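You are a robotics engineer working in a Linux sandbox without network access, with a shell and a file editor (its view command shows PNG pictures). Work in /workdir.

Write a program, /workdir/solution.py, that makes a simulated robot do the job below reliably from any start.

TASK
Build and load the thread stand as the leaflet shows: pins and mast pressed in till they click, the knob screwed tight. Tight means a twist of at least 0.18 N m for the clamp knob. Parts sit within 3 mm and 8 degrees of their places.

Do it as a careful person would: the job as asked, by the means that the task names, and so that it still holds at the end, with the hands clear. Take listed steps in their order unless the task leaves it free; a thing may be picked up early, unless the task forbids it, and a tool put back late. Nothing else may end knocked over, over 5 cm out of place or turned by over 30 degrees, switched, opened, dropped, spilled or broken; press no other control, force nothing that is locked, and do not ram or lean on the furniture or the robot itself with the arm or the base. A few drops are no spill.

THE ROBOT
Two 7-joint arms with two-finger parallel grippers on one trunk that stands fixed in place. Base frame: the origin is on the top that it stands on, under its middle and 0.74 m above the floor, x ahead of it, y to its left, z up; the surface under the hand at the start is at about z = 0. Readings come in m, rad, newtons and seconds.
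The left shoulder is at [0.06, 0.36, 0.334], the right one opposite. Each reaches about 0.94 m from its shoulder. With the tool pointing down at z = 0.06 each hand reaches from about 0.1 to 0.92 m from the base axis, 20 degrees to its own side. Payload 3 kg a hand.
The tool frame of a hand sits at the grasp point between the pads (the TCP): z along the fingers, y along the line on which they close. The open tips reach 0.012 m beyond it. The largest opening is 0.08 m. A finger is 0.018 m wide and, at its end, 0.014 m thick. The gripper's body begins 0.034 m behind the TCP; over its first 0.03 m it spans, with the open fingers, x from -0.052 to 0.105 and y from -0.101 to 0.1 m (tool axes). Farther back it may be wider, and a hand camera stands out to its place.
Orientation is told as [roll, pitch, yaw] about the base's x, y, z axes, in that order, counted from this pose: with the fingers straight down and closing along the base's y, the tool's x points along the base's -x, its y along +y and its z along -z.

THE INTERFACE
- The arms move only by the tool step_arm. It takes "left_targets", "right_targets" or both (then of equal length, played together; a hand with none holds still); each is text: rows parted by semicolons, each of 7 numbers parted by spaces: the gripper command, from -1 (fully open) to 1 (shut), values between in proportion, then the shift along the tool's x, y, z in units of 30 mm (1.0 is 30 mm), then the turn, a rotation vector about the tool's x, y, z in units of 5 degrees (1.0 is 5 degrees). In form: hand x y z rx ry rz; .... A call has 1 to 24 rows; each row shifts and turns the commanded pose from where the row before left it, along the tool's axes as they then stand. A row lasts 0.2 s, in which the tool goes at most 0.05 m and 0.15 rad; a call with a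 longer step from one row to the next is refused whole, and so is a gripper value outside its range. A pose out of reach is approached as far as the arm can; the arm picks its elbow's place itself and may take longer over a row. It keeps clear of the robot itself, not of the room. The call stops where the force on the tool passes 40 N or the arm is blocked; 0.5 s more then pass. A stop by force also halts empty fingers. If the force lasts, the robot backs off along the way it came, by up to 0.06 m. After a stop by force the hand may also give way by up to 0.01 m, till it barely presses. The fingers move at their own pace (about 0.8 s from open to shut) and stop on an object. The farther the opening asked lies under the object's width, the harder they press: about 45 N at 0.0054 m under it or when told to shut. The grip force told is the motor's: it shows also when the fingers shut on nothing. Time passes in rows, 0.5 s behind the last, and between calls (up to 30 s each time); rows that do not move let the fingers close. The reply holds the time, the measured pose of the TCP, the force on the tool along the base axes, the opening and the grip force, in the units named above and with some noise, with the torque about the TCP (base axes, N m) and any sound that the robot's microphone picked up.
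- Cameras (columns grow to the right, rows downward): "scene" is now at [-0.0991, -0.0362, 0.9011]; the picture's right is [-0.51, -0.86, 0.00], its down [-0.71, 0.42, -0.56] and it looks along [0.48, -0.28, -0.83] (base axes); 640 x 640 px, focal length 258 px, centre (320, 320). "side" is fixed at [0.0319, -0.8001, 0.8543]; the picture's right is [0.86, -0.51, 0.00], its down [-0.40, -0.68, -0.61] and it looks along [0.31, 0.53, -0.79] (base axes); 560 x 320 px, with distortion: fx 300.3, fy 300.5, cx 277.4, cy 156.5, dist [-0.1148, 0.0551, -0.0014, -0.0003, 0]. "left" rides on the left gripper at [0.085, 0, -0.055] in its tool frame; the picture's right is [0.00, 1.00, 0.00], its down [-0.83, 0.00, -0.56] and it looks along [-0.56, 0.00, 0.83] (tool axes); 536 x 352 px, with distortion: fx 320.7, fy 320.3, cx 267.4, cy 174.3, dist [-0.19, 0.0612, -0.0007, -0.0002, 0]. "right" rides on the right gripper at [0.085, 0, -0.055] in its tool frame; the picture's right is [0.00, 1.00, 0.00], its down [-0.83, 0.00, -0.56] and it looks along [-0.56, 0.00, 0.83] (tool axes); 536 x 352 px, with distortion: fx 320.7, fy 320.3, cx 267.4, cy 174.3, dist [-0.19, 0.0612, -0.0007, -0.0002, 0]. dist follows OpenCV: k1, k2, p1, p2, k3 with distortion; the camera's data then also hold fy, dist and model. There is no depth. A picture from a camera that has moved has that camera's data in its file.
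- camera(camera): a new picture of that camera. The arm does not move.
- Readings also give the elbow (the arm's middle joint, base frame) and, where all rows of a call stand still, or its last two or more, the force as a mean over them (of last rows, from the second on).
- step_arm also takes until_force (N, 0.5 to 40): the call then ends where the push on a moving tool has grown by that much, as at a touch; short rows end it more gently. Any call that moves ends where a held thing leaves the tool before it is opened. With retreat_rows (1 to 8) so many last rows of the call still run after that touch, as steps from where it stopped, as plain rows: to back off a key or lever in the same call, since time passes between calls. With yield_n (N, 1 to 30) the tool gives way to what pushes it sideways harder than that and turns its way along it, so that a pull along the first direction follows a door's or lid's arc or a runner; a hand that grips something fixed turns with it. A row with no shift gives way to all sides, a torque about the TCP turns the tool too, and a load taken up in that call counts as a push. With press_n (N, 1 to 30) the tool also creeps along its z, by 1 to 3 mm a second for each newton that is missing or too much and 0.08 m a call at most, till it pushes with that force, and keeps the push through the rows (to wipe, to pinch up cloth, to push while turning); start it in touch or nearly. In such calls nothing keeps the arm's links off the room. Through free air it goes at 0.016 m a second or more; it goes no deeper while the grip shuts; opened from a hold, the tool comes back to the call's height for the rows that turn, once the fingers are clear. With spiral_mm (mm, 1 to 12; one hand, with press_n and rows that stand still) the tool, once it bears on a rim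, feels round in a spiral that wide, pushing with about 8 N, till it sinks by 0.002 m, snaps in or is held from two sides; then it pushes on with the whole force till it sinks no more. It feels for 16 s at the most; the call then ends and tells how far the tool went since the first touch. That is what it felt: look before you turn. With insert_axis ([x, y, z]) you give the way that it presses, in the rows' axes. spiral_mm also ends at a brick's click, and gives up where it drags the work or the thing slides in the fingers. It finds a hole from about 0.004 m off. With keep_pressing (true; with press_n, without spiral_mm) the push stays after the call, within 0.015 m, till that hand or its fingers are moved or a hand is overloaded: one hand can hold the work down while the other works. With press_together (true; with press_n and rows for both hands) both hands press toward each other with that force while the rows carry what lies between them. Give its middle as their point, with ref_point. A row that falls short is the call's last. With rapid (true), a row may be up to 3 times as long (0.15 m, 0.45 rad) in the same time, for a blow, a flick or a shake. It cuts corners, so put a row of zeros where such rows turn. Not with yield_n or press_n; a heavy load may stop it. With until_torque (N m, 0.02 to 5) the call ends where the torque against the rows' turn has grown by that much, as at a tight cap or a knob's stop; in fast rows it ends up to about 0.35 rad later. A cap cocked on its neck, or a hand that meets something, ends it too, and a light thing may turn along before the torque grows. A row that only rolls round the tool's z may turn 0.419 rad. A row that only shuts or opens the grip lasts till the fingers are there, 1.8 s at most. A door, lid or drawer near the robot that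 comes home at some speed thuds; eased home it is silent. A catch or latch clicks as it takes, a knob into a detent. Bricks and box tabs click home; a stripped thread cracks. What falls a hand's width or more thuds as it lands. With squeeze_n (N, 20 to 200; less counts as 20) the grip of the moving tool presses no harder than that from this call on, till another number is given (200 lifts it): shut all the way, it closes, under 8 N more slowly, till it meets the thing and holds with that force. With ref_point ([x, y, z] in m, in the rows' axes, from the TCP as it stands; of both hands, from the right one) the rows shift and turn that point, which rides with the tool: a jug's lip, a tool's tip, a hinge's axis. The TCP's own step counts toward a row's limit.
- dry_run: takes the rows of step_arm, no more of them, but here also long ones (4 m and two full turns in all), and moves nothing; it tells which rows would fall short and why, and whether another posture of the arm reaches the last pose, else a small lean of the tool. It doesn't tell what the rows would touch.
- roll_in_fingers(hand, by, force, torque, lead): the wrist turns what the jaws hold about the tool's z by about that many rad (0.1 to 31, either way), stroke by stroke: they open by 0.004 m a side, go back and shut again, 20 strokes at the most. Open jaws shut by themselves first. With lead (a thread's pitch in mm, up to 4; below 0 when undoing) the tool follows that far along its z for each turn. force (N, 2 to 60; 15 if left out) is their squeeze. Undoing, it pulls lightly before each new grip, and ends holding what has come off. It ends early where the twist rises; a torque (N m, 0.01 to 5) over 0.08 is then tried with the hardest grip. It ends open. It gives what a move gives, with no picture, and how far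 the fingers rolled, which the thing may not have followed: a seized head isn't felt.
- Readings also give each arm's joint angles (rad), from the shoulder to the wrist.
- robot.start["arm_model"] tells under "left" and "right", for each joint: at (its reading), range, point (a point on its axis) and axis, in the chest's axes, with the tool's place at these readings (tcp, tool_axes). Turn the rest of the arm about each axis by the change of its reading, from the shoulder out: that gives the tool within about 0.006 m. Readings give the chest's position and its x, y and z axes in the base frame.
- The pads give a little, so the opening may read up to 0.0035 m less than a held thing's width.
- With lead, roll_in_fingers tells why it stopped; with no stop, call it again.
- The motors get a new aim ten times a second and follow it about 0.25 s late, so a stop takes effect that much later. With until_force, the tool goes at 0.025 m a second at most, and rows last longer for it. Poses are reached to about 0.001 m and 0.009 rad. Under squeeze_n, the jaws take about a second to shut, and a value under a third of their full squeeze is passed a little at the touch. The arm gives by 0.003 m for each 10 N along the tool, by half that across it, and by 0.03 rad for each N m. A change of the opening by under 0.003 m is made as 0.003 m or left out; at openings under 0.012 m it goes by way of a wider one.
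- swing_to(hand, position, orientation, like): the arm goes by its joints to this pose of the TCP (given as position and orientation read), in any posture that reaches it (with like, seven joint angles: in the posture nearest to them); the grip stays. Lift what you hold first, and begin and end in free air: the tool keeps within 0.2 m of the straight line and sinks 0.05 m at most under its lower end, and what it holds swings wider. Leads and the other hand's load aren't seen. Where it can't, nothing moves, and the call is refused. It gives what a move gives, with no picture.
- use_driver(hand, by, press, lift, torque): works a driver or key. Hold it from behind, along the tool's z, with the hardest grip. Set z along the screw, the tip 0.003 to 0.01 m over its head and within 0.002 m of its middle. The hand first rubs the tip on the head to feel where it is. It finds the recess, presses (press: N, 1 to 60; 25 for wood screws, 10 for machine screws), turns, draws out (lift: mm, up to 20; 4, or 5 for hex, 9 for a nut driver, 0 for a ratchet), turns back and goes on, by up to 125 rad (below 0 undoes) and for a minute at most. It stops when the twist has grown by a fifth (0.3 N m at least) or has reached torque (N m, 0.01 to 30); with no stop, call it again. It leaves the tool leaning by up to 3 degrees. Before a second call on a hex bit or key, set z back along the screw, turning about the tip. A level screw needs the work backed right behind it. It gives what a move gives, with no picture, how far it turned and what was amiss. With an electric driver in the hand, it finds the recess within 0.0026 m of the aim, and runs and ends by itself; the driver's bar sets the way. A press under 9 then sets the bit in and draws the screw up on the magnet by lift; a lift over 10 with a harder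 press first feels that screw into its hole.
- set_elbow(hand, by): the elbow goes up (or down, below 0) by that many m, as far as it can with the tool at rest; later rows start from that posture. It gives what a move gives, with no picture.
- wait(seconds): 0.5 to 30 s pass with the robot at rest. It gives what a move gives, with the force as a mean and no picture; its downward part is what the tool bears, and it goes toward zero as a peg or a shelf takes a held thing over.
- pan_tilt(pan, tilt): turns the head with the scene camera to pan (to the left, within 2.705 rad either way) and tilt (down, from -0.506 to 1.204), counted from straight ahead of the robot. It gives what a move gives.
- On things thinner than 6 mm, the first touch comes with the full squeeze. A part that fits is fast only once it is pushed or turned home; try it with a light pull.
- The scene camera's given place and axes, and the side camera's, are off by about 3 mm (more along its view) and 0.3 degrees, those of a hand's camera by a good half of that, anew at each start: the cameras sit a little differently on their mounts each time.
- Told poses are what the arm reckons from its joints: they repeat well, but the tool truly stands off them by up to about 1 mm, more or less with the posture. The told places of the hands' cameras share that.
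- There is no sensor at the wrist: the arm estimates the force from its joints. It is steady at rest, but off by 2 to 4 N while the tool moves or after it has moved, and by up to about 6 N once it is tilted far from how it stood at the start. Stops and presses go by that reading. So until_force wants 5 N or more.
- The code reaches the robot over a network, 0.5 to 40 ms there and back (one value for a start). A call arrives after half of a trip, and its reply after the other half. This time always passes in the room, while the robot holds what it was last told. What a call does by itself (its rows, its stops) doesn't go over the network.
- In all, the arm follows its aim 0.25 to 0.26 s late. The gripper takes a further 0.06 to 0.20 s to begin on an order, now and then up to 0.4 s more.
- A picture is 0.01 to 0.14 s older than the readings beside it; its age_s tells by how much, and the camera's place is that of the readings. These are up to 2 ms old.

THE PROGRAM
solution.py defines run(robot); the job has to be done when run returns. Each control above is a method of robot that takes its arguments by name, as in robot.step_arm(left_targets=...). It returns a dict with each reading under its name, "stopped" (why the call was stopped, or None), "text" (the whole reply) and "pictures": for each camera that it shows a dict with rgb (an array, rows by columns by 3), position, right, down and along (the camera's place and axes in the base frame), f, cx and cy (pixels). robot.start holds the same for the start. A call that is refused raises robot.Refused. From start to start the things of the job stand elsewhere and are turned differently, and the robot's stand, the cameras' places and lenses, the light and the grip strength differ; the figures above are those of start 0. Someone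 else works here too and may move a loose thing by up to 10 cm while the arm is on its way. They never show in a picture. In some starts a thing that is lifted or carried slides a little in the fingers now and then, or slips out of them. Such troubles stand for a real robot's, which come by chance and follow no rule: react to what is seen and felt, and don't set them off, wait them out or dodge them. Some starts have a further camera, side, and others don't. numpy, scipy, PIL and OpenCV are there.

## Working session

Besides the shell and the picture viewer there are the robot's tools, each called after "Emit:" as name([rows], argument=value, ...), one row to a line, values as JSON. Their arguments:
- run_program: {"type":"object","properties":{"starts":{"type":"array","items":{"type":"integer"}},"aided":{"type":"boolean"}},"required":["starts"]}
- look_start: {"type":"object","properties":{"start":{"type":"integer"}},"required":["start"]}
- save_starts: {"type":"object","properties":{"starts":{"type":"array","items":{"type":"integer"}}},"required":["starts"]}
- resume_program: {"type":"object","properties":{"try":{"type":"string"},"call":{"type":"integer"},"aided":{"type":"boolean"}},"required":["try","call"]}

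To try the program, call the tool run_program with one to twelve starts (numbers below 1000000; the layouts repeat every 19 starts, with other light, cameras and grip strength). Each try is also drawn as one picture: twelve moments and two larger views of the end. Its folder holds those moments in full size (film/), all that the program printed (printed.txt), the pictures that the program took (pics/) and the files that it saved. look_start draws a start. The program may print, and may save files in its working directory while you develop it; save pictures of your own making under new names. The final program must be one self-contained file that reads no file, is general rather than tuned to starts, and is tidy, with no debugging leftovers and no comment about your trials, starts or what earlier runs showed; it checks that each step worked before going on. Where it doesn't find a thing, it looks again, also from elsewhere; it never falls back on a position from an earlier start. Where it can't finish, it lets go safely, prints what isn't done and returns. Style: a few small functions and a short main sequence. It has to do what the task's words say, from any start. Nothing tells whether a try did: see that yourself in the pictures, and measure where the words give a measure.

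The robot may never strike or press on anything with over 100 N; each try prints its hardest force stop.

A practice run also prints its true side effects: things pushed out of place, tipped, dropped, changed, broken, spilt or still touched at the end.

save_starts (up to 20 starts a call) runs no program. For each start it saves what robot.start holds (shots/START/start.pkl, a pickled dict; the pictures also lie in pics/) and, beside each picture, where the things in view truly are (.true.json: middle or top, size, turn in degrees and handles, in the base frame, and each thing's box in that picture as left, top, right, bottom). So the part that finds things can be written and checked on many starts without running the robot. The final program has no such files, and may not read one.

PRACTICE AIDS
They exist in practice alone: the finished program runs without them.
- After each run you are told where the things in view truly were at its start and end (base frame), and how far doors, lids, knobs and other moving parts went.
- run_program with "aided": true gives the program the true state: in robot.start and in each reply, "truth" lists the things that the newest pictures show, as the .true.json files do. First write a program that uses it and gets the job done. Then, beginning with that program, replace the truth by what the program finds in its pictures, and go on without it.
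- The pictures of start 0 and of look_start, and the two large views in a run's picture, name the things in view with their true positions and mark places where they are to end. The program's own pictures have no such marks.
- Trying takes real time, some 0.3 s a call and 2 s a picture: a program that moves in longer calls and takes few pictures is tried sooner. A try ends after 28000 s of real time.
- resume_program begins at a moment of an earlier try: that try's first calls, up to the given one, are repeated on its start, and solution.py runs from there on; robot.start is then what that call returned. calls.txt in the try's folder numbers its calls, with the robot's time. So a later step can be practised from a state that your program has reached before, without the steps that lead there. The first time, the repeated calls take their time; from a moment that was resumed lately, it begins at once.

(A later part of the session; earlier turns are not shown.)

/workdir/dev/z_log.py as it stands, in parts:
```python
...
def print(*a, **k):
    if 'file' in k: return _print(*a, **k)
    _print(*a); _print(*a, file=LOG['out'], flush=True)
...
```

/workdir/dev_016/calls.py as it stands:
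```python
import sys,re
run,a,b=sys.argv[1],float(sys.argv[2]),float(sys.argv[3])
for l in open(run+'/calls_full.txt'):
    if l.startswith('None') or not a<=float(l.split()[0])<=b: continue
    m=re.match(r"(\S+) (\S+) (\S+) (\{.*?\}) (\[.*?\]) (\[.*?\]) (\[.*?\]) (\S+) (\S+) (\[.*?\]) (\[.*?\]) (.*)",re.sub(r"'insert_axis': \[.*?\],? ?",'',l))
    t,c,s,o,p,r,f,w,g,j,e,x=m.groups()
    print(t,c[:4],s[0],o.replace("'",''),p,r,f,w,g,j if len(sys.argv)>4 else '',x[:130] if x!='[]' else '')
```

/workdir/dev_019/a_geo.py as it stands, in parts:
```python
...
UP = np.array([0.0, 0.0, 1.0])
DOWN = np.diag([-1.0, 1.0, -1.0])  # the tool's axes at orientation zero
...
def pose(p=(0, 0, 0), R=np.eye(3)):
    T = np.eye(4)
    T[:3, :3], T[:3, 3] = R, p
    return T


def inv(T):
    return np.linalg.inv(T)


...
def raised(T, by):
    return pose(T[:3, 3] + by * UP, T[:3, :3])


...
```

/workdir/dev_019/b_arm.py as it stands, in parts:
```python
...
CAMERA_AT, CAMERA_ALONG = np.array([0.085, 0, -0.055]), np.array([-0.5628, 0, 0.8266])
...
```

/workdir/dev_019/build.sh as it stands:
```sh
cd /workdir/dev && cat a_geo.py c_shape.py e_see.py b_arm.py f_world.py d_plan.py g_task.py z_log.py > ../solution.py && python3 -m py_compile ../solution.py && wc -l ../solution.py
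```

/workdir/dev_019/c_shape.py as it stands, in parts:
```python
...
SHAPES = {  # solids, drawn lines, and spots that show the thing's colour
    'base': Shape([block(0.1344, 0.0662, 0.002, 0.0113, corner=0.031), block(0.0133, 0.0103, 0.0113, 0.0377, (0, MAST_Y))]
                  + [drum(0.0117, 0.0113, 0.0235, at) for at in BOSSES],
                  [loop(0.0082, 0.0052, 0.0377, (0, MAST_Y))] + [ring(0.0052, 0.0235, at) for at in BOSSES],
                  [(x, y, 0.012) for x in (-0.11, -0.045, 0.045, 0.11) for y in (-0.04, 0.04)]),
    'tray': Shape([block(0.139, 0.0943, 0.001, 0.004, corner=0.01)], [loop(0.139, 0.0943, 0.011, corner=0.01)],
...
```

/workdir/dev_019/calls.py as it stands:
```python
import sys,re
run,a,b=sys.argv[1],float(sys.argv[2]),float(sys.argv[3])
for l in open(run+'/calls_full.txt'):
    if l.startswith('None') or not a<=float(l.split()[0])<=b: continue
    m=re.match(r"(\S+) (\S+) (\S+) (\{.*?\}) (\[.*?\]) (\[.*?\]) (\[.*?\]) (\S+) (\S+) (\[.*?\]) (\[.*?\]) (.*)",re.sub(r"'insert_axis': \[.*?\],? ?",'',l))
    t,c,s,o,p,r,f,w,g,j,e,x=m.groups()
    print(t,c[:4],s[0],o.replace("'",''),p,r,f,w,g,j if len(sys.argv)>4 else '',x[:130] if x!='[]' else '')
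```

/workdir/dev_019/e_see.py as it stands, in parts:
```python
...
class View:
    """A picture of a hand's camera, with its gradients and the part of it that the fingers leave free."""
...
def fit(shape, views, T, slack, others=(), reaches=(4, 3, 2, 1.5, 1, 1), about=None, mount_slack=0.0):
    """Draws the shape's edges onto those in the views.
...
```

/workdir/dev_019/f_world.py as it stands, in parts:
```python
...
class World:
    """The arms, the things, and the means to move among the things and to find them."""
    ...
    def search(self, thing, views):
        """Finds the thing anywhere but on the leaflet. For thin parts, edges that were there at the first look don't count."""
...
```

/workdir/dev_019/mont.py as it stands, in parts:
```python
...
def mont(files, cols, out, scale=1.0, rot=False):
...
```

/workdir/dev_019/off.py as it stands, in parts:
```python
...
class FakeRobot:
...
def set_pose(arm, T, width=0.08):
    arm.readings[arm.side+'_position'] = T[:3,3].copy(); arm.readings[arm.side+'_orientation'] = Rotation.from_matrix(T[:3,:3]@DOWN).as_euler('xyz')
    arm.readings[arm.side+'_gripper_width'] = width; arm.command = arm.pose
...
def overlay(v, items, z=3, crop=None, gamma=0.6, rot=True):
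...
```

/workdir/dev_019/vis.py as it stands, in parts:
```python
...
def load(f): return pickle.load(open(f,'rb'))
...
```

View /workdir/v/a.png

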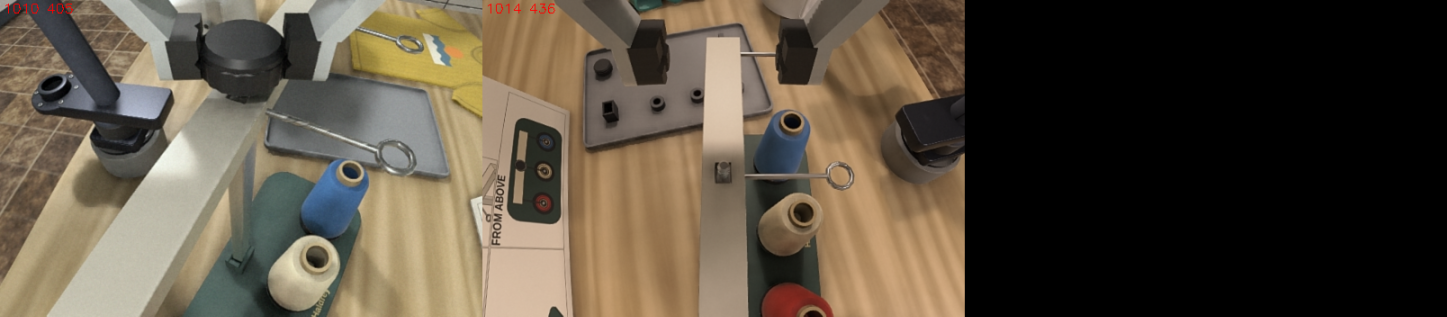

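Emit:
run_program(starts=[1007,1010,1011,1012,1013,1014], aided=true)

```text
start 1007: the program ran to its end; ended at 1185 s after 540 calls; force stops 0; side effects: none; picture: runs/020_start1007/film.png
truly, at the start (base frame, m): thread stand base middle [0.258, -0.24, 0.019], turned -93.0 degrees; cone holder middle [0.235, -0.014, 0.019], turned -90.0 degrees; red thread cone middle [0.325, 0.074, 0.052], turned -90.0 degrees; cone holder middle [0.387, -0.01, 0.019], turned 121.0 degrees; cream thread cone middle [0.415, 0.074, 0.052], turned -90.0 degrees; cone holder middle [0.399, -0.179, 0.015], turned -148.0 degrees; blue thread cone middle [0.235, 0.074, 0.052], turned -90.0 degrees; thread guide middle [0.204, -0.55, 0.019], turned 179.0 degrees; spool pin middle [0.23, -0.455, 0.05], turned -90.0 degrees; spool pin middle [0.29, -0.455, 0.05], turned -90.0 degrees; spool pin middle [0.35, -0.455, 0.05], turned -90.0 degrees; guide mast middle [0.42, -0.455, 0.115], turned -90.0 degrees; clamp knob middle [0.43, -0.545, 0.013], turned -90.0 degrees; pin tray middle [0.325, -0.5, 0.013], turned -90.0 degrees; thread stand leaflet middle [0.579, -0.26, 0.133], turned -90.0 degrees; teal towel middle [0.293, -0.763, 0.02], its own corners [[0.214, -0.78, 0.003], [0.318, -0.687, 0.004], [0.429, -0.787, 0.003], [0.23, -0.862, 0.005]], 31% lying open
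truly, at the end (base frame, m): thread stand base middle [0.258, -0.24, 0.019], turned -93.0 degrees; cone holder middle [0.234, -0.324, 0.039], turned 11.0 degrees; red thread cone middle [0.244, -0.152, 0.077], turned -170.0 degrees; cone holder middle [0.239, -0.24, 0.039], turned -48.0 degrees; cream thread cone middle [0.239, -0.239, 0.077], turned -123.0 degrees; cone holder middle [0.244, -0.154, 0.039], turned -168.0 degrees; blue thread cone middle [0.234, -0.324, 0.077], turned -94.0 degrees; thread guide middle [0.272, -0.241, 0.218], turned -94.0 degrees; spool pin middle [0.239, -0.239, 0.058], turned -3.0 degrees; spool pin middle [0.244, -0.154, 0.058], turned -20.0 degrees; spool pin middle [0.234, -0.324, 0.058], turned 29.0 degrees; guide mast middle [0.302, -0.243, 0.123], turned -93.0 degrees; clamp knob middle [0.302, -0.243, 0.233], turned 131.0 degrees; teal towel middle [0.293, -0.763, 0.02], its own corners [[0.214, -0.78, 0.003], [0.318, -0.687, 0.004], [0.429, -0.787, 0.003], [0.23, -0.862, 0.005]], 31% lying open
red cone: it slipped out of the fingers
knob: it is not where it was put
The thread stand is built and loaded.
fitted 12 real 1780 pics 74

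start 1010: the program ran to its end; ended at 659 s after 363 calls; force stops 0; side effects: none; picture: runs/020_start1010/film.png
truly, at the start (base frame, m): thread stand base middle [0.228, -0.143, 0.019], turned 71.0 degrees; cone holder middle [0.235, 0.086, 0.019], turned -90.0 degrees; red thread cone middle [0.325, 0.174, 0.052], turned -90.0 degrees; cone holder middle [0.403, 0.088, 0.019], turned 15.0 degrees; cream thread cone middle [0.415, 0.174, 0.052], turned -90.0 degrees; cone holder middle [0.41, -0.044, 0.015], turned 20.0 degrees; blue thread cone middle [0.235, 0.174, 0.052], turned -90.0 degrees; thread guide middle [0.266, -0.476, 0.017], turned -29.0 degrees; spool pin middle [0.23, -0.355, 0.05], turned -90.0 degrees; spool pin middle [0.29, -0.355, 0.05], turned -90.0 degrees; spool pin middle [0.35, -0.355, 0.05], turned -90.0 degrees; guide mast middle [0.42, -0.355, 0.115], turned -90.0 degrees; clamp knob middle [0.43, -0.445, 0.013], turned -90.0 degrees; thread stand leaflet middle [0.588, -0.205, 0.133], turned -90.0 degrees; pin tray middle [0.325, -0.4, 0.013], turned -90.0 degrees; teal towel middle [0.293, -0.663, 0.02], its own corners [[0.214, -0.68, 0.003], [0.318, -0.587, 0.004], [0.429, -0.687, 0.003], [0.23, -0.762, 0.005]], 31% lying open
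truly, at the end (base frame, m): thread stand base middle [0.227, -0.143, 0.019], turned 71.0 degrees; cone holder middle [0.274, -0.069, 0.039], turned -94.0 degrees; red thread cone middle [0.22, -0.23, 0.077], turned -168.0 degrees; cone holder middle [0.246, -0.149, 0.039], turned -5.0 degrees; cream thread cone middle [0.246, -0.149, 0.077], turned -124.0 degrees; cone holder middle [0.219, -0.23, 0.039], turned 17.0 degrees; blue thread cone middle [0.274, -0.069, 0.077], turned -109.0 degrees; thread guide middle [0.214, -0.14, 0.218], turned 67.0 degrees; spool pin middle [0.219, -0.229, 0.058], turned -50.0 degrees; spool pin middle [0.273, -0.068, 0.058], turned -120.0 degrees; spool pin middle [0.246, -0.149, 0.058], turned -166.0 degrees; guide mast middle [0.186, -0.129, 0.123], turned -109.0 degrees; clamp knob middle [0.186, -0.129, 0.233], turned -3.0 degrees; teal towel middle [0.293, -0.663, 0.02], its own corners [[0.214, -0.68, 0.003], [0.318, -0.587, 0.004], [0.429, -0.687, 0.003], [0.23, -0.762, 0.005]], 31% lying open
The thread stand is built and loaded.
fitted 12 real 1046 pics 50

start 1011: the program crashed; ended at 516 s after 423 calls; force stops 0; side effects: none; picture: runs/020_start1011/film.png
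truly, at the start (base frame, m): thread stand base middle [0.327, -0.268, 0.019], turned -12.0 degrees; cone holder middle [0.235, -0.014, 0.019], turned -90.0 degrees; red thread cone middle [0.325, 0.074, 0.052], turned -90.0 degrees; cone holder middle [0.325, -0.014, 0.019], turned -90.0 degrees; cream thread cone middle [0.415, 0.074, 0.052], turned -90.0 degrees; cone holder middle [0.415, -0.014, 0.019], turned -90.0 degrees; blue thread cone middle [0.235, 0.074, 0.052], turned -90.0 degrees; thread guide middle [0.198, -0.56, 0.018], turned -16.0 degrees; spool pin middle [0.242, -0.463, 0.05], turned -87.0 degrees; spool pin middle [0.302, -0.46, 0.05], turned -87.0 degrees; spool pin middle [0.362, -0.456, 0.05], turned -87.0 degrees; guide mast middle [0.431, -0.453, 0.115], turned -87.0 degrees; clamp knob middle [0.446, -0.542, 0.013], turned -87.0 degrees; thread stand leaflet middle [0.595, -0.235, 0.133], turned -90.0 degrees; pin tray middle [0.339, -0.503, 0.013], turned -87.0 degrees; cone tray middle [0.325, 0.03, 0.006], turned -90.0 degrees
truly, at the end (base frame, m): thread stand base middle [0.327, -0.268, 0.019], turned -12.0 degrees; cone holder middle [0.406, -0.305, 0.039], turned 107.0 degrees; red thread cone middle [0.302, 0.153, 0.03], turned 152.0 degrees; cone holder middle [0.24, -0.269, 0.039], turned 108.0 degrees; cream thread cone middle [0.415, 0.074, 0.052], turned -90.0 degrees; cone holder middle [0.323, -0.288, 0.039], turned -27.0 degrees; blue thread cone middle [0.235, 0.074, 0.052], turned -90.0 degrees; thread guide middle [0.198, -0.56, 0.018], turned -16.0 degrees; spool pin middle [0.323, -0.288, 0.058], turned 20.0 degrees; spool pin middle [0.24, -0.27, 0.058], turned 33.0 degrees; spool pin middle [0.406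, -0.305, 0.058], turned 95.0 degrees; guide mast middle [0.432, -0.453, 0.115], turned -87.0 degrees; clamp knob middle [0.446, -0.542, 0.013], turned -87.0 degrees; pin tray middle [0.339, -0.503, 0.013], turned -87.0 degrees; teal towel middle [0.293, -0.763, 0.02], its own corners [[0.214, -0.78, 0.003], [0.319, -0.687, 0.004], [0.429, -0.787, 0.003], [0.23, -0.862, 0.005]], 31% lying open; thread stand leaflet middle [0.595, -0.235, 0.133], turned -90.0 degrees
red cone: the left arm finds no free way
red cone: it slipped out of the fingers
red cone: the red cone is not in sight
Traceback (most recent call last):
  File "solution.py", line 1165, in fit_part
    raise Retry('the %s is not in sight' % thing.name)
<run_path>.Retry: the red cone is not in sight

During handling of the above exception, another exception occurred:

Traceback (most recent call last):
  File "solution.py", line 1198, in run
    while steps and fit_part(world, *steps[0]):
                    ~~~~~~~~^^^^^^^^^^^^^^^^^^
  File "solution.py", line 1172, in fit_part
    note('RETRY')  # DEV
    ~~~~^^^^^^^^^
  File "solution.py", line 1251, in note
    if LOG['retries'] > 2: raise SystemError('dev stop')
                           ^^^^^^^^^^^^^^^^^^^^^^^^^^^^^
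SystemError: dev stop

start 1012: the program ran to its end; ended at 893 s after 432 calls; force stops 0; side effects: none; picture: runs/020_start1012/film.png
truly, at the start (base frame, m): thread stand base middle [0.262, 0.005, 0.019], turned -92.0 degrees; cone holder middle [0.235, 0.236, 0.019], turned -90.0 degrees; red thread cone middle [0.325, 0.324, 0.052], turned -90.0 degrees; cone holder middle [0.325, 0.236, 0.019], turned -90.0 degrees; cream thread cone middle [0.415, 0.324, 0.052], turned -90.0 degrees; cone holder middle [0.395, 0.073, 0.015], turned 130.0 degrees; blue thread cone middle [0.235, 0.324, 0.052], turned -90.0 degrees; thread guide middle [0.303, -0.351, 0.013], turned 6.0 degrees; spool pin middle [0.23, -0.205, 0.05], turned -90.0 degrees; spool pin middle [0.29, -0.205, 0.05], turned -90.0 degrees; spool pin middle [0.35, -0.205, 0.05], turned -90.0 degrees; guide mast middle [0.42, -0.205, 0.115], turned -90.0 degrees; clamp knob middle [0.43, -0.295, 0.013], turned -90.0 degrees; thread stand leaflet middle [0.591, -0.055, 0.133], turned -90.0 degrees; yellow t-shirt middle [0.509, 0.54, 0.002], its own corners (two of the hem, then the upper outer ends) [[0.326, 0.675, 0.002], [0.327, 0.406, 0.005], [0.596, 0.331, 0.003], [0.596, 0.749, 0.003]], the middle of its top edge [0.67, 0.54, 0.002], 100% lying open; cone tray middle [0.325, 0.28, 0.006], turned -90.0 degrees
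truly, at the end (base frame, m): thread stand base middle [0.262, 0.005, 0.019], turned -92.0 degrees; cone holder middle [0.24, -0.08, 0.039], turned 157.0 degrees; red thread cone middle [0.245, 0.092, 0.077], turned -101.0 degrees; cone holder middle [0.243, 0.006, 0.039], turned -80.0 degrees; cream thread cone middle [0.244, 0.007, 0.077], turned -152.0 degrees; cone holder middle [0.245, 0.091, 0.039], turned 154.0 degrees; blue thread cone middle [0.239, -0.081, 0.077], turned -62.0 degrees; thread guide middle [0.275, 0.004, 0.218], turned -91.0 degrees; spool pin middle [0.245, 0.09, 0.058], turned -65.0 degrees; spool pin middle [0.242, 0.005, 0.058], turned -62.0 degrees; spool pin middle [0.24, -0.08, 0.058], turned -83.0 degrees; guide mast middle [0.305, 0.003, 0.123], turned -91.0 degrees; clamp knob middle [0.305, 0.003, 0.233], turned -1.0 degrees
holder: it is no longer where it was
The thread stand is built and loaded.
fitted 12 real 1277 pics 61

start 1013: the program ran to its end; ended at 714 s after 371 calls; force stops 0; side effects: none; picture: runs/020_start1013/film.png
truly, at the start (base frame, m): thread stand base middle [0.256, 0.02, 0.019], turned 5.0 degrees; cone holder middle [0.231, 0.196, 0.019], turned 83.0 degrees; red thread cone middle [0.325, 0.274, 0.052], turned -90.0 degrees; cone holder middle [0.308, 0.194, 0.019], turned -13.0 degrees; cream thread cone middle [0.415, 0.274, 0.052], turned -90.0 degrees; cone holder middle [0.415, 0.186, 0.019], turned -90.0 degrees; blue thread cone middle [0.235, 0.274, 0.052], turned -90.0 degrees; thread guide middle [0.289, -0.331, 0.019], turned 178.0 degrees; spool pin middle [0.232, -0.256, 0.05], turned -92.0 degrees; spool pin middle [0.292, -0.258, 0.05], turned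 -92.0 degrees; spool pin middle [0.352, -0.261, 0.05], turned -92.0 degrees; guide mast middle [0.421, -0.263, 0.115], turned -92.0 degrees; clamp knob middle [0.428, -0.353, 0.013], turned -92.0 degrees; thread stand leaflet middle [0.583, -0.056, 0.133], turned -91.0 degrees; pin tray middle [0.325, -0.305, 0.013], turned -92.0 degrees; cone tray middle [0.325, 0.23, 0.006], turned -90.0 degrees
truly, at the end (base frame, m): thread stand base middle [0.256, 0.021, 0.019], turned 5.0 degrees; cone holder middle [0.342, 0.008, 0.039], turned -65.0 degrees; red thread cone middle [0.171, -0.008, 0.077], turned -93.0 degrees; cone holder middle [0.258, 0.001, 0.039], turned 36.0 degrees; cream thread cone middle [0.258, 0.002, 0.077], turned -161.0 degrees; cone holder middle [0.172, -0.006, 0.039], turned -163.0 degrees; blue thread cone middle [0.343, 0.007, 0.077], turned -70.0 degrees; thread guide middle [0.254, 0.034, 0.218], turned 4.0 degrees; spool pin middle [0.172, -0.006, 0.058], turned -70.0 degrees; spool pin middle [0.257, 0.001, 0.058], turned -55.0 degrees; spool pin middle [0.342, 0.008, 0.058], turned 50.0 degrees; guide mast middle [0.252, 0.064, 0.123], turned 5.0 degrees; clamp knob middle [0.252, 0.064, 0.233], turned 1.0 degrees; teal towel middle [0.293, -0.563, 0.02], its own corners [[0.214, -0.58, 0.003], [0.318, -0.487, 0.004], [0.429, -0.587, 0.003], [0.23, -0.662, 0.005]], 31% lying open
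The thread stand is built and loaded.
fitted 12 real 1100 pics 50

start 1014: the program ran to its end; ended at 818 s after 402 calls; force stops 0; side effects: none; picture: runs/020_start1014/film.png
truly, at the start (base frame, m): thread stand base middle [0.251, 0.06, 0.019], turned -102.0 degrees; cone holder middle [0.235, 0.286, 0.019], turned -90.0 degrees; red thread cone middle [0.259, 0.378, 0.052], turned -89.0 degrees; cone holder middle [0.307, 0.297, 0.019], turned -90.0 degrees; cream thread cone middle [0.415, 0.374, 0.052], turned -90.0 degrees; cone holder middle [0.416, 0.143, 0.015], turned -135.0 degrees; blue thread cone middle [0.409, 0.289, 0.052], turned -91.0 degrees; thread guide middle [0.274, -0.248, 0.017], turned -19.0 degrees; spool pin middle [0.23, -0.155, 0.05], turned -90.0 degrees; spool pin middle [0.29, -0.155, 0.05], turned -90.0 degrees; spool pin middle [0.35, -0.155, 0.05], turned -90.0 degrees; guide mast middle [0.42, -0.155, 0.115], turned -90.0 degrees; clamp knob middle [0.43, -0.245, 0.013], turned -90.0 degrees; thread stand leaflet middle [0.589, 0.029, 0.133], turned -91.0 degrees; pin tray middle [0.325, -0.2, 0.013], turned -90.0 degrees; cone tray middle [0.325, 0.33, 0.006], turned -90.0 degrees
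truly, at the end (base frame, m): thread stand base middle [0.251, 0.06, 0.019], turned -103.0 degrees; cone holder middle [0.213, -0.019, 0.039], turned -102.0 degrees; red thread cone middle [0.25, 0.146, 0.077], turned -161.0 degrees; cone holder middle [0.232, 0.065, 0.039], turned 32.0 degrees; cream thread cone middle [0.232, 0.065, 0.077], turned -146.0 degrees; cone holder middle [0.25, 0.147, 0.039], turned -161.0 degrees; blue thread cone middle [0.212, -0.019, 0.077], turned -148.0 degrees; thread guide middle [0.264, 0.057, 0.218], turned -103.0 degrees; spool pin middle [0.232, 0.065, 0.058], turned -61.0 degrees; spool pin middle [0.25, 0.147, 0.058], turned -27.0 degrees; spool pin middle [0.213, -0.019, 0.058], turned -86.0 degrees; guide mast middle [0.293, 0.051, 0.123], turned -103.0 degrees; clamp knob middle [0.293, 0.051, 0.233], turned 4.0 degrees
The thread stand is built and loaded.
fitted 12 real 1284 pics 53
```

```bash
cd /workdir; for s in 1007 1010 1012 1013 1014; do echo == $s; awk '/== knob/{p=1} p' runs/020_start$s/log.txt | grep -v ' see ' | cut -c1-200; done; echo; grep -v ' see ' runs/020_start1011/log.txt | tail -30 | cut -c1-260
```

```text
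== 1007
[ 563] == knob right cost 1.5712 fails 0 direct [-0.46, 0.41, 0.02, -0.32, 0.0, 0.0] [0.45, 0.27, 0.25, 0.01, 0.0, 0.0]
[ 588] down [0.383, 0.1716, 1.9998] steps [[-0.3,-0.9,-0.7],[-0.8,0.5,0.1],[-0.1,0.4,-0.0],[0.7,-0.2,0.0]]
[ 588] down [0.383, 0.1716, 1.9998]
[ 621] roll_in_fingers ['heard: thud', 'fingers rolled: 6.458', 'strokes: 3', 'stopped: the grip shut on nothing']
[ 621] roll 0.248 False
[ 626] roll 0.2465 False
[ 680] roll 0.2426 False
[ 737] roll 0.241 False
[ 788] roll 0.2408 False
[ 837] roll 0.2397 False
[ 887] roll 0.2404 False
knob: it is not where it was put
[ 893] RETRY
[ 934] views 9
[ 950] == knob left cost 4.1142 fails 1 VIA [0.28       0.01984518 0.004     ] [-0.91, 0.7, 0.02, 1.69, 0.0, 0.2] [-1.07, 0.43, 0.02, 0.02, 0.0, 0.2]
[ 982] == knob left cost 0.0042 fails 1 direct [-0.99, 0.41, 0.02, -0.05, 0.0, -0.0] [-1.19, 0.65, 0.25, 0.09, 0.0, 0.0]
[1001] down [0.034, -0.2371, 3.5045] steps [[-2.1,-0.6,-1.3],[0.3,0.1,0.0],[0.3,-0.2,-0.4],[-0.7,0.4,-0.3]]
[1002] down [0.2336, -0.2368, 3.2045]
[1008] step_arm ['the left tool went since the first touch: [-0.0006, 0.0017, -0.0028]', 'stopped in row 5 (left hand): it sank and bears again, or is held from two sides; the commanded pose is now th
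[1008] down [-0.2503, 1.2564, 0.2036]
[1008] down [-0.2503, 1.2564, 0.2036]
[1050] roll 0.2449 False
[1101] roll 0.2458 False
[1152] roll 0.2422 False
[1174] roll 0.2428 True
The thread stand is built and loaded.
fitted 12 real 1780 pics 74
== 1010
[ 472] == knob right cost 1.8857 fails 0 direct [-0.23, 0.38, 0.02, -0.56, 0.0, 0.0] [1.07, 0.26, 0.25, -0.09, 0.0, 0.0]
[ 496] down [-0.1477, -0.3684, -0.201] steps [[-2.5,0.4,-2.4],[0.1,-0.7,-0.2],[0.7,0.7,0.4],[-0.6,-0.3,-0.6]]
[ 496] down [-0.1477, -0.3684, -0.201]
[ 537] roll 0.2424 False
[ 589] roll 0.2452 False
[ 650] roll 0.2425 True
The thread stand is built and loaded.
fitted 12 real 1046 pics 50
== 1012
[ 685] == knob right cost 1.3314 fails 0 direct [0.18, 0.38, 0.02, -0.96, 0.0, 0.0] [0.97, 0.44, 0.25, 0.04, 0.0, 0.0]
[ 712] down [-0.0101, 0.6767, 0.1025] steps [[0.6,2.0,-1.3],[0.2,-0.5,0.3],[0.5,-0.1,-0.4],[-0.5,-0.2,0.5]]
[ 712] down [-0.0101, 0.6767, 0.1025]
[ 763] roll 0.2443 False
[ 816] roll 0.246 False
[ 869] roll 0.2423 False
[ 884] roll 0.2431 True
The thread stand is built and loaded.
fitted 12 real 1277 pics 61
== 1013
[ 493] == knob right cost 1.3913 fails 0 direct [0.02, 0.37, 0.02, -0.8, 0.0, 0.0] [1.15, 0.46, 0.25, -0.02, 0.0, 0.0]
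[ 521] down [-0.6951, -0.2703, 3.8032] steps [[0.4,0.8,0.5],[0.4,0.1,0.1],[-0.7,0.3,-0.2],[0.8,-0.7,0.0]]
[ 522] down [0.3049, -0.4703, 2.7032]
[ 529] step_arm ['the right tool went since the first touch: [0.0006, -0.0011, -0.0025]', 'stopped in row 5 (right hand): it sank and bears again, or is held from two sides; the commanded pose is now 
[ 530] down [1.0002, -1.2517, -0.1022]
[ 530] down [1.0002, -1.2517, -0.1022]
[ 581] roll 0.2439 False
[ 634] roll 0.2456 False
[ 687] roll 0.2425 False
[ 704] roll 0.2428 True
The thread stand is built and loaded.
fitted 12 real 1100 pics 50
== 1014
[ 592] == knob right cost 1.2837 fails 0 direct [0.3, 0.39, 0.02, -1.09, 0.0, 0.0] [1.06, 0.47, 0.25, 0.04, 0.0, 0.0]
[ 619] down [-0.3596, 0.1942, 3.4989] steps [[-2.4,-1.1,-0.4],[0.7,-0.0,0.2],[-0.5,-0.0,-0.1],[-0.5,-0.1,-0.0]]
[ 620] down [0.1407, 0.2942, 3.0989]
[ 628] step_arm ['the right tool went since the first touch: [0.0011, -0.0008, -0.003]', 'stopped in row 5 (right hand): it sank and bears again, or is held from two sides; the commanded pose is now t
[ 629] down [1.3533, -0.548, -0.0988]
[ 629] down [1.3533, -0.548, -0.0988]
[ 682] roll 0.2441 False
[ 736] roll 0.2453 False
[ 792] roll 0.2426 False
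[ 807] roll 0.243 True
The thread stand is built and loaded.
fitted 12 real 1284 pics 53

[ 388] dry left left hand would fall short: row 17 (row 17: the arm would meet the other arm; short by 0.054 m and 0.0 rad; another posture of the arm reaches the las
[ 388] dry left left hand would fall short: row 12, 13, 14, 15, 16 (row 12: the arm would meet the robot's body; short by 0.03 m and 0.087 rad; another posture of the
[ 388] dry left left hand would fall short: row 8 (row 8: the arm would meet the robot's body; short by 0.052 m and 0.175 rad; another posture of the arm reaches the 
[ 388] dry left left hand would fall short: row 10 (row 10: the arm would meet the other arm; short by 0.004 m and 0.0 rad; another posture of the arm reaches the las
[ 388] dry left left hand would fall short: row 12, 13, 14, 15 (row 12: the arm would meet the other arm; short by 0.026 m and 0.035 rad; another posture of the arm r
[ 388] dry left left hand would fall short: row 14, 15, 16, 17 (row 14: the arm would meet the other arm; short by 0.022 m and 0.0 rad; another posture of the arm rea
[ 388] dry left left hand would fall short: row 8 (row 8: the arm would meet the other arm; short by 0.046 m and 0.209 rad; another posture of the arm reaches the las
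[ 388] dry left left hand would fall short: row 21 (row 21: the arm would meet the other arm; short by 0.04 m and 0.0 rad; another posture of the arm reaches the last
red cone: the left arm finds no free way
[ 403] RETRY
[ 437] views 9
[ 447] dry left left hand would fall short: row 20, 22 (row 20: the arm would meet the robot's body; short by 0.072 m and 0.052 rad; another posture of the arm reache
[ 447] dry left left hand would fall short: row 18, 22 (row 18: the arm would meet the other arm; short by 0.059 m and 0.035 rad; another posture of the arm reaches t
[ 447] dry left left hand would fall short: row 17, 19 (row 17: the arm would meet the robot's body; short by 0.065 m and 0.105 rad; another posture of the arm reache
[ 447] dry left left hand would fall short: row 18 (row 18: the arm would meet the robot's body; short by 0.044 m and 0.052 rad; another posture of the arm reaches th
[ 447] dry left left hand would fall short: row 18, 19, 20, 21 (row 18: the arm would meet the robot's body; short by 0.069 m and 0.07 rad; another posture of the arm
[ 447] dry left left hand would fall short: row 18, 20 (row 18: the arm would meet the robot's body; short by 0.022 m and 0.017 rad; another posture of the arm reache
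[ 447] dry left left hand would fall short: row 20, 21, 22, 23, 24 (row 20: the arm would meet the robot's body; short by 0.021 m and 0.035 rad; another posture of th
[ 447] dry left left hand would fall short: row 17 (row 17: the arm would meet the robot's body; short by 0.048 m and 0.087 rad; another posture of the arm reaches th
[ 447] dry left left hand would fall short: row 20 (row 20: the arm would meet the robot's body; short by 0.04 m and 0.052 rad; another posture of the arm reaches the
[ 447] dry left left hand would fall short: row 18, 19, 20, 21, 22 (row 18: the arm would meet the robot's body; short by 0.021 m and 0.052 rad; another posture of th
[ 447] dry left left hand would fall short: row 20, 21, 22, 23 (row 20: the arm would meet the robot's body; short by 0.07 m and 0.0 rad; another posture of the arm r
[ 447] dry left left hand would fall short: row 18, 19, 20, 21 (row 18: the arm would meet the robot's body; short by 0.059 m and 0.052 rad; another posture of the ar
[ 447] == red cone right cost 1.6205 fails 9 direct [0.95, 0.58, 0.08, -1.22, 0.0, 0.4] [0.49, 0.28, 0.1, -0.7, 0.0, 0.4]
[ 468] step_arm ['heard: thud', 'stopped in row 6 (right hand): the held thing left the tool; the commanded pose is now the measured one']
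red cone: it slipped out of the fingers
[ 471] RETRY
[ 516] views 9
red cone: the red cone is not in sight
[ 516] RETRY
```

```bash
cd /workdir && ls runs/019_start1010/pics | grep png | tr '\n' ' ' | cut -c1-900; echo; grep camera runs/019_start1010/calls.txt | awk '{printf "%s ",$1}' | cut -c1-400; echo; grep -v dry_run runs/019_start1011/calls.txt | head -120 | awk '{printf "%s %s %s | ",$1,$2,substr($4,1,4)}'; echo; grep -v dry_run runs/019_start1012/calls.txt | tail -60 | awk '{printf "%s %s %s | ",$1,$2,substr($4,1,4)}'; echo;  grep -v dry_run runs/019_start1007/calls.txt | awk '$2>540 && $2<1000 {printf "%s %s %s | ",$1,$2,substr($4,1,4)}'
```

```text
000_left.png 000_right.png 000_scene.png 000_side.png 008_left.png 012_left.png 015_left.png 024_right.png 027_right.png 031_right.png 037_right.png 041_right.png 044_right.png 048_right.png 059_left.png 062_left.png 066_left.png 069_left.png 094_left.png 106_left.png 117_left.png 123_left.png 133_left.png 144_left.png 152_left.png 162_left.png 173_left.png 179_left.png 189_left.png 197_left.png 203_left.png 212_left.png 221_left.png 226_left.png 236_left.png 244_left.png 250_left.png 259_left.png 268_left.png 273_left.png 283_left.png 291_left.png 301_right.png 311_right.png 319_right.png 324_right.png 334_right.png 344_right.png 351_right.png 361_right.png 371_right.png 376_right.png 385_right.png 398_right.png 405_right.png 410_right.png 416_right.png 421_right.png 444_right.png 454_left.png 461_right.png 464_right.png 471_left.png 474_left.png 477_left.png 484_right.png 487_right.png

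7 10 13 20 23 26 30 33 36 39 47 50 53 56 79 90 100 105 114 124 132 141 151 156 165 173 178 187 195 200 209 217 222 231 239 244 253 261 270 279 287 292 301 311 317 327 336 341 350 362 368 373 378 383 405 414 421 424 430 433 436 443 446 449 452 455 458 464 467 470 476 479 482 488 495 498 504 507 510 517 520 523 528 533 536 539 545 548 551 558 561 564 569 574 577 580 585 588 591 598 601 604 607 610 6

1 0.9 step | 2 1.8 step | 4 6.1 step | 6 10.4 step | 7 10.4 came | 9 12.9 step | 10 13.0 came | 12 15.5 step | 13 15.5 came | 15 20.9 step | 16 23.1 step | 18 28.6 step | 19 29.5 step | 20 29.5 came | 22 31.7 step | 23 31.7 came | 25 34.2 step | 26 34.2 came | 28 63.7 step | 29 66.6 step | 30 66.6 came | 32 70.0 step | 33 70.0 came | 35 73.3 step | 36 73.4 came | 38 76.7 step | 39 76.7 came | 41 83.4 step | 42 84.8 step | 44 90.2 step | 45 95.5 step | 46 97.8 step | 47 97.8 came | 49 101.2 step | 50 101.2 came | 52 104.5 step | 53 104.5 came | 55 107.9 step | 56 107.9 came | 58 143.2 step | 59 143.2 came | 61 145.7 step | 62 145.7 came | 64 148.3 step | 65 148.3 came | 67 154.4 step | 68 156.5 step | 70 161.8 step | 71 162.7 step | 72 162.7 came | 74 164.9 step | 75 164.9 came | 77 167.4 step | 78 167.4 came | 80 201.9 step | 82 207.7 step | 83 207.7 came | 85 210.2 step | 86 210.2 came | 88 212.8 step | 89 212.8 came | 91 218.9 step | 92 221.2 step | 94 226.5 step | 95 226.5 came | 97 228.6 step | 98 228.6 came | 100 231.2 step | 101 231.2 came | 103 264.5 step | 105 269.8 step | 106 269.8 came | 108 272.3 step | 109 272.3 came | 111 274.9 step | 112 274.9 came | 114 281.0 step | 115 283.1 step | 117 288.4 step | 118 289.3 step | 119 289.3 came | 121 291.6 step | 122 291.6 came | 124 294.2 step | 125 294.2 came | 129 328.3 step | 130 329.1 step | 131 330.8 step | 133 333.9 step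 | 134 333.9 came | 136 335.2 step | 137 335.2 came | 139 336.6 step | 140 336.6 came | 142 341.4 step | 144 346.7 step | 145 346.7 came | 147 349.2 step | 148 349.3 came | 150 351.8 step | 151 351.8 came | 153 357.9 step | 154 360.0 step | 156 365.5 step | 157 366.4 step | 158 366.4 came | 160 368.5 step | 161 368.5 came | 163 371.1 step | 164 371.1 came | 168 382.2 step | 169 382.9 step | 170 384.9 step | 172 386.8 step | 173 386.8 came | 175 388.1 step | 176 388.1 came | 178 389.6 step | 179 389.6 came | 181 394.0 step | 
113 204.3 step | 114 205.3 step | 115 206.4 step | 116 207.9 step | 118 210.5 step | 119 210.5 came | 120 211.8 step | 121 212.7 step | 122 213.6 step | 123 214.6 step | 124 215.9 step | 125 217.4 step | 126 219.0 step | 127 220.5 step | 128 221.9 step | 129 221.9 came | 131 229.9 step | 132 233.8 step | 136 240.5 step | 137 245.6 step | 138 245.6 came | 139 247.4 step | 140 248.7 step | 141 249.8 step | 142 250.8 step | 143 252.2 step | 144 253.7 step | 146 256.5 step | 147 256.5 came | 148 257.8 step | 149 258.7 step | 150 259.6 step | 151 260.6 step | 152 263.3 step | 153 264.3 step | 154 265.6 step | 155 265.6 came | 159 269.9 step | 160 269.9 came | 161 271.7 step | 162 273.0 step | 163 274.1 step | 164 275.1 step | 165 276.0 step | 166 277.5 step | 168 281.1 step | 169 281.1 came | 170 282.4 step | 171 283.3 step | 172 284.2 step | 173 285.2 step | 174 287.9 step | 175 289.1 step | 176 290.4 step | 177 290.4 came | 181 297.5 step | 182 302.0 step | 183 302.0 came | 184 302.8 step | 185 306.7 step | 
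386 540.9 step | 387 541.9 step | 388 542.8 step | 389 544.3 step | 390 561.0 step | 391 562.4 step | 392 562.4 came | 393 563.7 step | 394 565.2 step | 395 582.0 step | 396 582.9 step | 397 582.9 came | 398 584.2 step | 399 584.9 step | 400 585.9 step | 401 586.7 step | 402 587.7 step | 403 589.3 step | 404 606.0 step | 405 607.3 step | 406 607.3 came | 407 608.7 step | 408 610.2 step | 409 627.0 step | 410 627.9 step | 411 627.9 came | 412 629.4 step | 413 630.9 step | 414 647.7 step | 415 648.8 step | 416 648.8 came | 417 650.3 step | 418 651.8 step | 419 668.5 step | 420 669.6 step | 421 669.7 came | 422 671.2 step | 423 672.7 step | 424 689.4 step | 425 690.5 step | 427 694.5 step | 428 695.7 step | 429 696.8 step | 430 698.6 step | 432 702.8 step | 433 702.8 came | 435 704.7 step | 436 704.7 came | 438 706.5 step | 439 706.6 came | 441 712.1 step | 442 713.2 step | 444 718.0 step | 445 718.0 came | 447 720.6 step | 448 720.6 came | 450 723.2 step | 451 723.3 came | 453 728.7 step | 454 731.0 step | 456 736.5 step | 457 737.4 step | 458 737.4 came | 460 739.8 step | 461 739.8 came | 463 742.5 step | 464 742.6 came | 468 753.5 step | 469 754.2 step | 470 756.1 step | 472 758.4 step | 473 758.5 came | 475 759.9 step | 476 759.9 came | 478 762.0 step | 479 762.0 came | 481 766.8 step | 483 771.8 step | 484 771.8 came | 486 774.4 step | 487 774.4 came | 489 777.0 step | 490 777.0 came | 492 783.2 step | 493 785.3 step | 495 790.7 step | 496 791.6 step | 497 791.6 came | 499 794.0 step | 500 794.0 came | 502 796.6 step | 503 796.6 came | 507 805.5 step | 508 806.6 step | 509 808.3 step | 511 810.6 step | 512 810.7 came | 514 812.1 step | 515 812.1 came | 517 814.2 step | 518 814.2 came | 520 819.8 step | 522 825.1 step | 523 825.1 came | 525 827.7 step | 526 827.8 came |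 528 830.4 step | 529 830.4 came | 531 835.8 step | 532 837.9 step | 534 843.4 step | 535 844.4 step | 536 844.4 came | 538 846.6 step | 539 846.6 came | 541 849.2 step | 542 849.2 came | 544 856.7 step | 545 856.7 came | 547 858.1 step | 548 858.1 came | 550 859.5 step | 551 859.6 came | 553 864.8 step | 555 869.3 step | 556 869.3 came | 558 871.9 step | 559 872.0 came | 561 874.5 step | 562 874.6 came | 564 880.0 step | 565 882.1 step | 567 887.5 step | 568 888.4 step | 569 888.4 came | 571 890.6 step | 572 890.6 came | 574 893.2 step | 575 893.2 came | 577 901.7 step | 578 901.8 came | 580 903.2 step | 581 903.2 came | 583 904.6 step | 584 904.6 came | 586 909.0 step | 588 914.0 step | 589 914.0 came | 591 916.5 step | 592 916.6 came | 594 919.2 step | 595 919.2 came | 597 924.6 step | 598 926.7 step | 600 932.1 step | 601 933.0 step | 602 933.0 came | 604 935.2 step | 605 935.2 came | 607 937.8 step | 608 937.9 came | 610 945.7 step | 611 945.8 came | 613 947.2 step | 614 947.2 came | 616 948.7 step | 617 948.8 came | 619 953.9 step | 621 958.5 step | 622 958.5 came | 624 961.1 step | 625 961.2 came | 627 963.7 step | 628 963.8 came | 630 969.9 step | 631 971.6 step | 633 977.0 step | 634 977.9 step | 635 978.0 came | 637 980.1 step | 638 980.2 came | 640 982.8 step | 641 982.8 came | 643 990.4 step | 644 990.4 came | 646 992.5 step | 647 992.6 came | 649 994.7 step | 650 994.7 came | 652 999.9 step | 
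```

```bash
cd /workdir && cat >> dev/off.py <<'E'
import json
def run_pics(run):
    """call number -> picture file of a stripped run"""
    calls=[int(l.split()[0]) for l in open(run+'/calls.txt') if 'camera' in l]
    fs=sorted((f for f in glob.glob(run+'/pics/*.png') if not os.path.basename(f).startswith('000')), key=lambda f:int(os.path.basename(f).split('_')[0]))
    return dict(zip(calls,fs))
CAM = pose(CAMERA_AT, np.column_stack([[0,1,0], np.cross(CAMERA_ALONG,[0,1,0]), CAMERA_ALONG]))
def picview(f, w, width=0.08):
    p=json.load(open(f[:-4]+'.json')); p['rgb']=cv2.imread(f)[:,:,::-1].copy()
    a=w.arms['right' in os.path.basename(f)]
    C=pose(p['position'], np.column_stack([p[k] for k in ('right','down','along')]))
    T=C@inv(CAM); T[:3,:3]=Rotation.from_matrix(T[:3,:3]).as_matrix(); set_pose(a,T,width)
    v=View(p,a); v.f=f; v.tool=T
    return v
def sheet(items, out, cols=3, scale=0.8):
    ims=[]
    for run,calls in items:
        m=run_pics(run)
        for c in calls:
            im=cv2.rotate(cv2.imread(m[c]),cv2.ROTATE_180); cv2.putText(im,'%s call %d'%(run[-4:],c),(3,14),0,.5,(0,0,255),1); ims.append(im)
    mont(ims,cols,out,scale)
E
cat > dev/t17.py <<'E'
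exec(open('/workdir/dev/off.py').read())
sheet([('runs/019_start1010',[368,373,383,405,414,421]),('runs/019_start1014',[414,436]),('runs/019_start1007',[392,406,421,433])],'v/a.png',4,0.72)
E
python3 dev/t17.py
```

```text
(no output)
```

View /workdir/v/a.png

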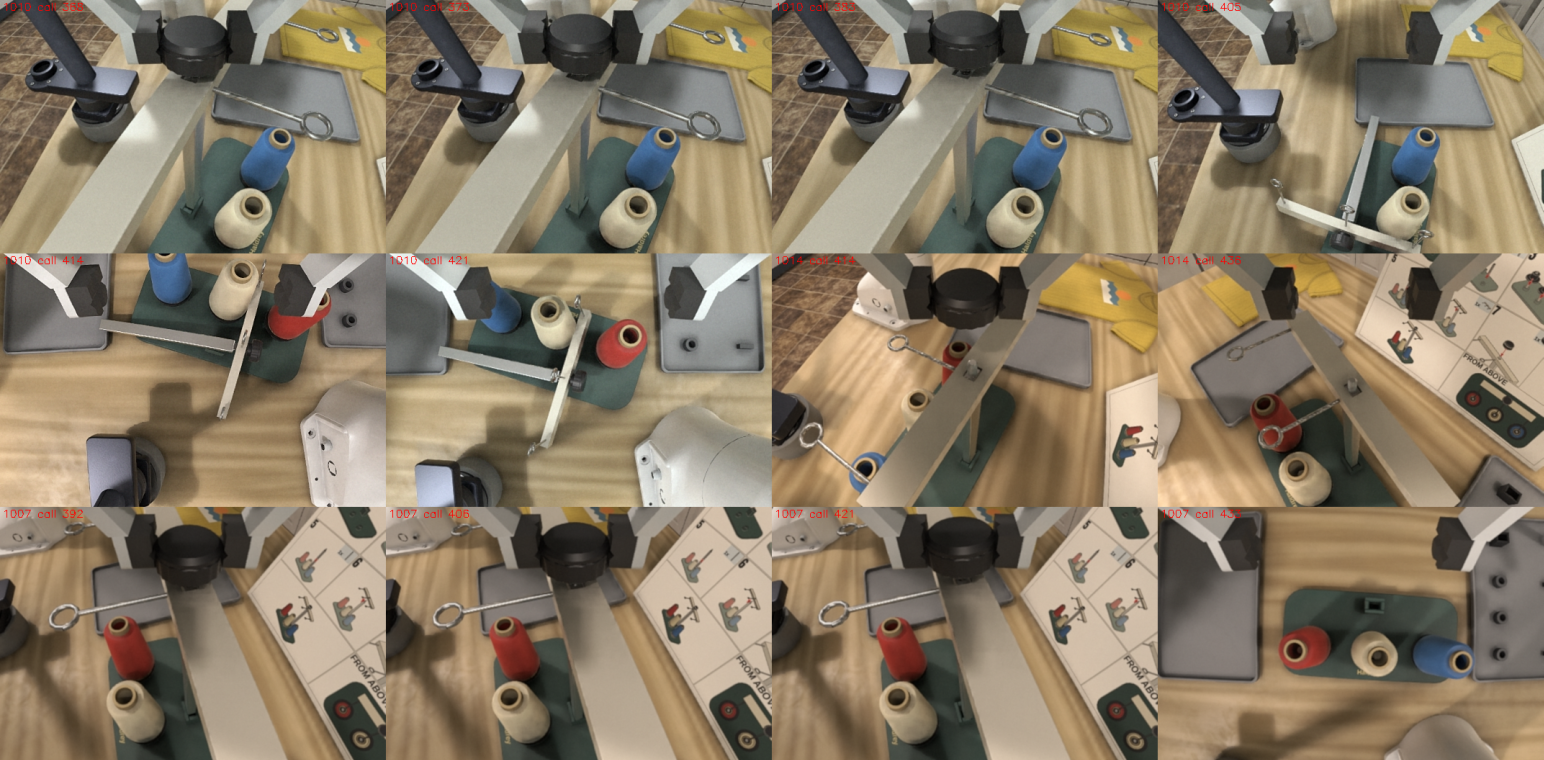

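```bash
cd /workdir
cat > dev/t18.py <<'E'
exec(open('/workdir/dev/off.py').read())
w=World(FakeRobot(0))
def inhand(v):
    T0=v.arm.pose@inv(pose(0.016*UP,DOWN)); best=None
    for dz in (0,-.003,-.006,-.009):
        T,s,_=fit(SHAPES['knob'],[v],raised(T0,dz),[.002,.0005,.003,0,0,0],reaches=(6,4,3,2,1.5,1,1),about=v.arm.pose)
        if best is None or s>best[1]: best=(T,s)
    return (1e3*(inv(v.arm.pose)@best[0]-inv(v.arm.pose)@T0)[:3,3]).round(1), round(best[1],2), best[0]
ims=[]
for s in range(1006,1016):
    run='runs/019_start%d'%s; L=[l.split() for l in open(run+'/calls.txt')]
    r=[int(l[0]) for l in L if 'roll' in l[3]]
    m=run_pics(run)
    cs=[c for c in m if r and c<r[0]][-1:]
    if s==1010: cs=[362,368,383]
    if s==1007: cs=[c for c in m if 370<c<400]
    for c in cs:
        v=picview(m[c],w,.029); d,sh,T=inhand(v); print(s,c,d,sh,v.tool[2,3].round(4))
        ims.append(overlay(v,[(SHAPES['knob'],T)],2,(360,240)))
mont(ims,5,'v/a.png',0.85)
E
python3 dev/t18.py; python3 dev/calls.py runs/020_start1007 575 622
```

```text
1006 418 [-4.8 -0.1  1.7] 0.41 0.2838
1007 371 [-2.6  1.5  3.1] 0.42 0.2839
1007 383 [3.3 1.  0.1] 0.34 0.2848
1007 392 [-2.   1.3  2.4] 0.33 0.2814
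1007 397 [-2.2  1.4  2.2] 0.33 0.2814
1008 400 [ 0.2  0.3 -1.2] 0.4 0.2847
1009 448 [ 1.1 -0.5 -1.7] 0.32 0.2836
1010 362 [ 2.7 -0.4 -0.1] 0.4 0.2845
1010 368 [ 2.7 -0.2 -1.3] 0.43 0.2818
1010 383 [ 3.3 -0.2 -4.3] 0.43 0.2818
1014 414 [-3.6 -0.3  1.6] 0.44 0.2846
1015 402 [-4.5 -0.3  5.2] 0.37 0.2846
575.8 step r {squeeze_n: 200} [0.4303, -0.5454, 0.0205] [-0.002, 0.002, 0.0] [1.1, 1.2, 0.5] 0.0291 28.8  
577.3 step r {} [0.4299, -0.5458, 0.0706] [-0.002, 0.002, 0.0] [0.0, 0.3, -1.0] 0.0291 29.2  
582.4 step r {} [0.301, -0.2431, 0.2844] [0.004, 0.002, 1.253] [0.3, 0.4, 0.4] 0.0291 28.7  
583.7 step r {until_force: 6} [0.3021, -0.244, 0.2718] [0.004, 0.004, 1.252] [0.5, -0.3, 0.7] 0.0291 29.0  
584.6 step r {until_force: 6} [0.3016, -0.2427, 0.2646] [0.004, 0.002, 1.253] [1.1, -1.0, -0.2] 0.0291 28.5  
585.5 step r {until_force: 6} [0.3023, -0.2428, 0.2575] [0.004, 0.002, 1.253] [0.5, -0.2, -0.6] 0.0291 28.6  
586.5 step r {until_force: 6} [0.3031, -0.2433, 0.2525] [0.004, 0.004, 1.253] [0.8, 0.5, -1.6] 0.0291 28.7  
587.6 step r {until_force: 6} [0.3028, -0.243, 0.2485] [0.004, 0.002, 1.252] [-0.8, -0.1, -1.7] 0.0291 28.8  ["stopped in row 3 (right hand): the force on the tool changed by as much as was asked; the commanded pose now lies on the row's l
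620.9 roll r {hand: right, by: 12.566370614359172, lead: 1.0, torque: 0.3} [0.3025, -0.2431, 0.248] [0.0, 0.007, 1.071] [0.2, 0.8, -0.2] 0.0 17.9  ['heard: thud', 'fingers rolled: 6.458', 'strokes: 3', 'stopped: the grip shut on nothing']
```

```bash
cd /workdir && for d in runs/01[3-7]_* runs/020_*; do [ -f $d/log.txt ] && python3 - $d <<'E'
import sys,re
d=sys.argv[1]; L=open(d+'/log.txt').read().split('\n')
for i,l in enumerate(L):
    if 'slipped' in l and ':' in l and not l.startswith('['):
        name=l.split(':')[0]
        nxt=[x for x in L[i:] if ' see ' in x and name in x and 'NO' not in x]
        plan=[x for x in L[i:] if '==' in x][:1]
        pos=[x for x in open(d+'/calls_full.txt') if 'left the tool' in x]
        p=re.search(r"\} (\[.*?\])",pos[0]).group(1) if pos else ''
        print(d[5:],name,'hand',p,'thud' if pos and 'thud' in pos[0] else '', '| next:',(plan[0][:40] if plan else 'none'))
E
done; grep -l slipped runs/019*/printed.txt | xargs grep slipped
```

```text
016_start140 blue cone hand [0.4083, 0.2895, 0.1278]  | next: [ 464] == blue cone right cost 0.2574 fa
016_start146 mast hand [0.4298, -0.1524, 0.2466]  | next: [ 849] == mast left cost 0.3453 fails 1 
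016_start147 red cone hand [0.3244, 0.1751, 0.1219]  | next: [ 512] == red cone right cost 0.2498 fai
017_start153 cream cone hand [0.4302, 0.2691, 0.1277]  | next: [ 448] == cream cone right cost 0.2281 f
017_start154 cream cone hand [0.4215, 0.271, 0.1274]  | next: [ 445] == cream cone right cost 0.2072 f
017_start156 guide hand [0.2302, -0.5383, 0.2832] thud | next: [ 605] == guide right cost 1.5355 fails 
017_start167 blue cone hand [0.2747, 0.3107, 0.2157] thud | next: [ 467] == blue cone right cost 0.4337 fa
017_start170 holder hand [0.4259, 0.0595, 0.0727]  | next: [ 324] == holder left cost 0.0338 fails 
020_start1007 red cone hand [0.3255, 0.0734, 0.1287]  | next: [ 391] == red cone left cost 0.0288 fail
020_start1011 red cone hand [0.3292, 0.0112, 0.2335] thud | next: none
runs/019_start1006/printed.txt:holder: it slipped out of the fingers
runs/019_start1008/printed.txt:guide: it slipped out of the fingers
runs/019_start1011/printed.txt:blue cone: it slipped out of the fingers
runs/019_start1013/printed.txt:cream cone: it slipped out of the fingers
```

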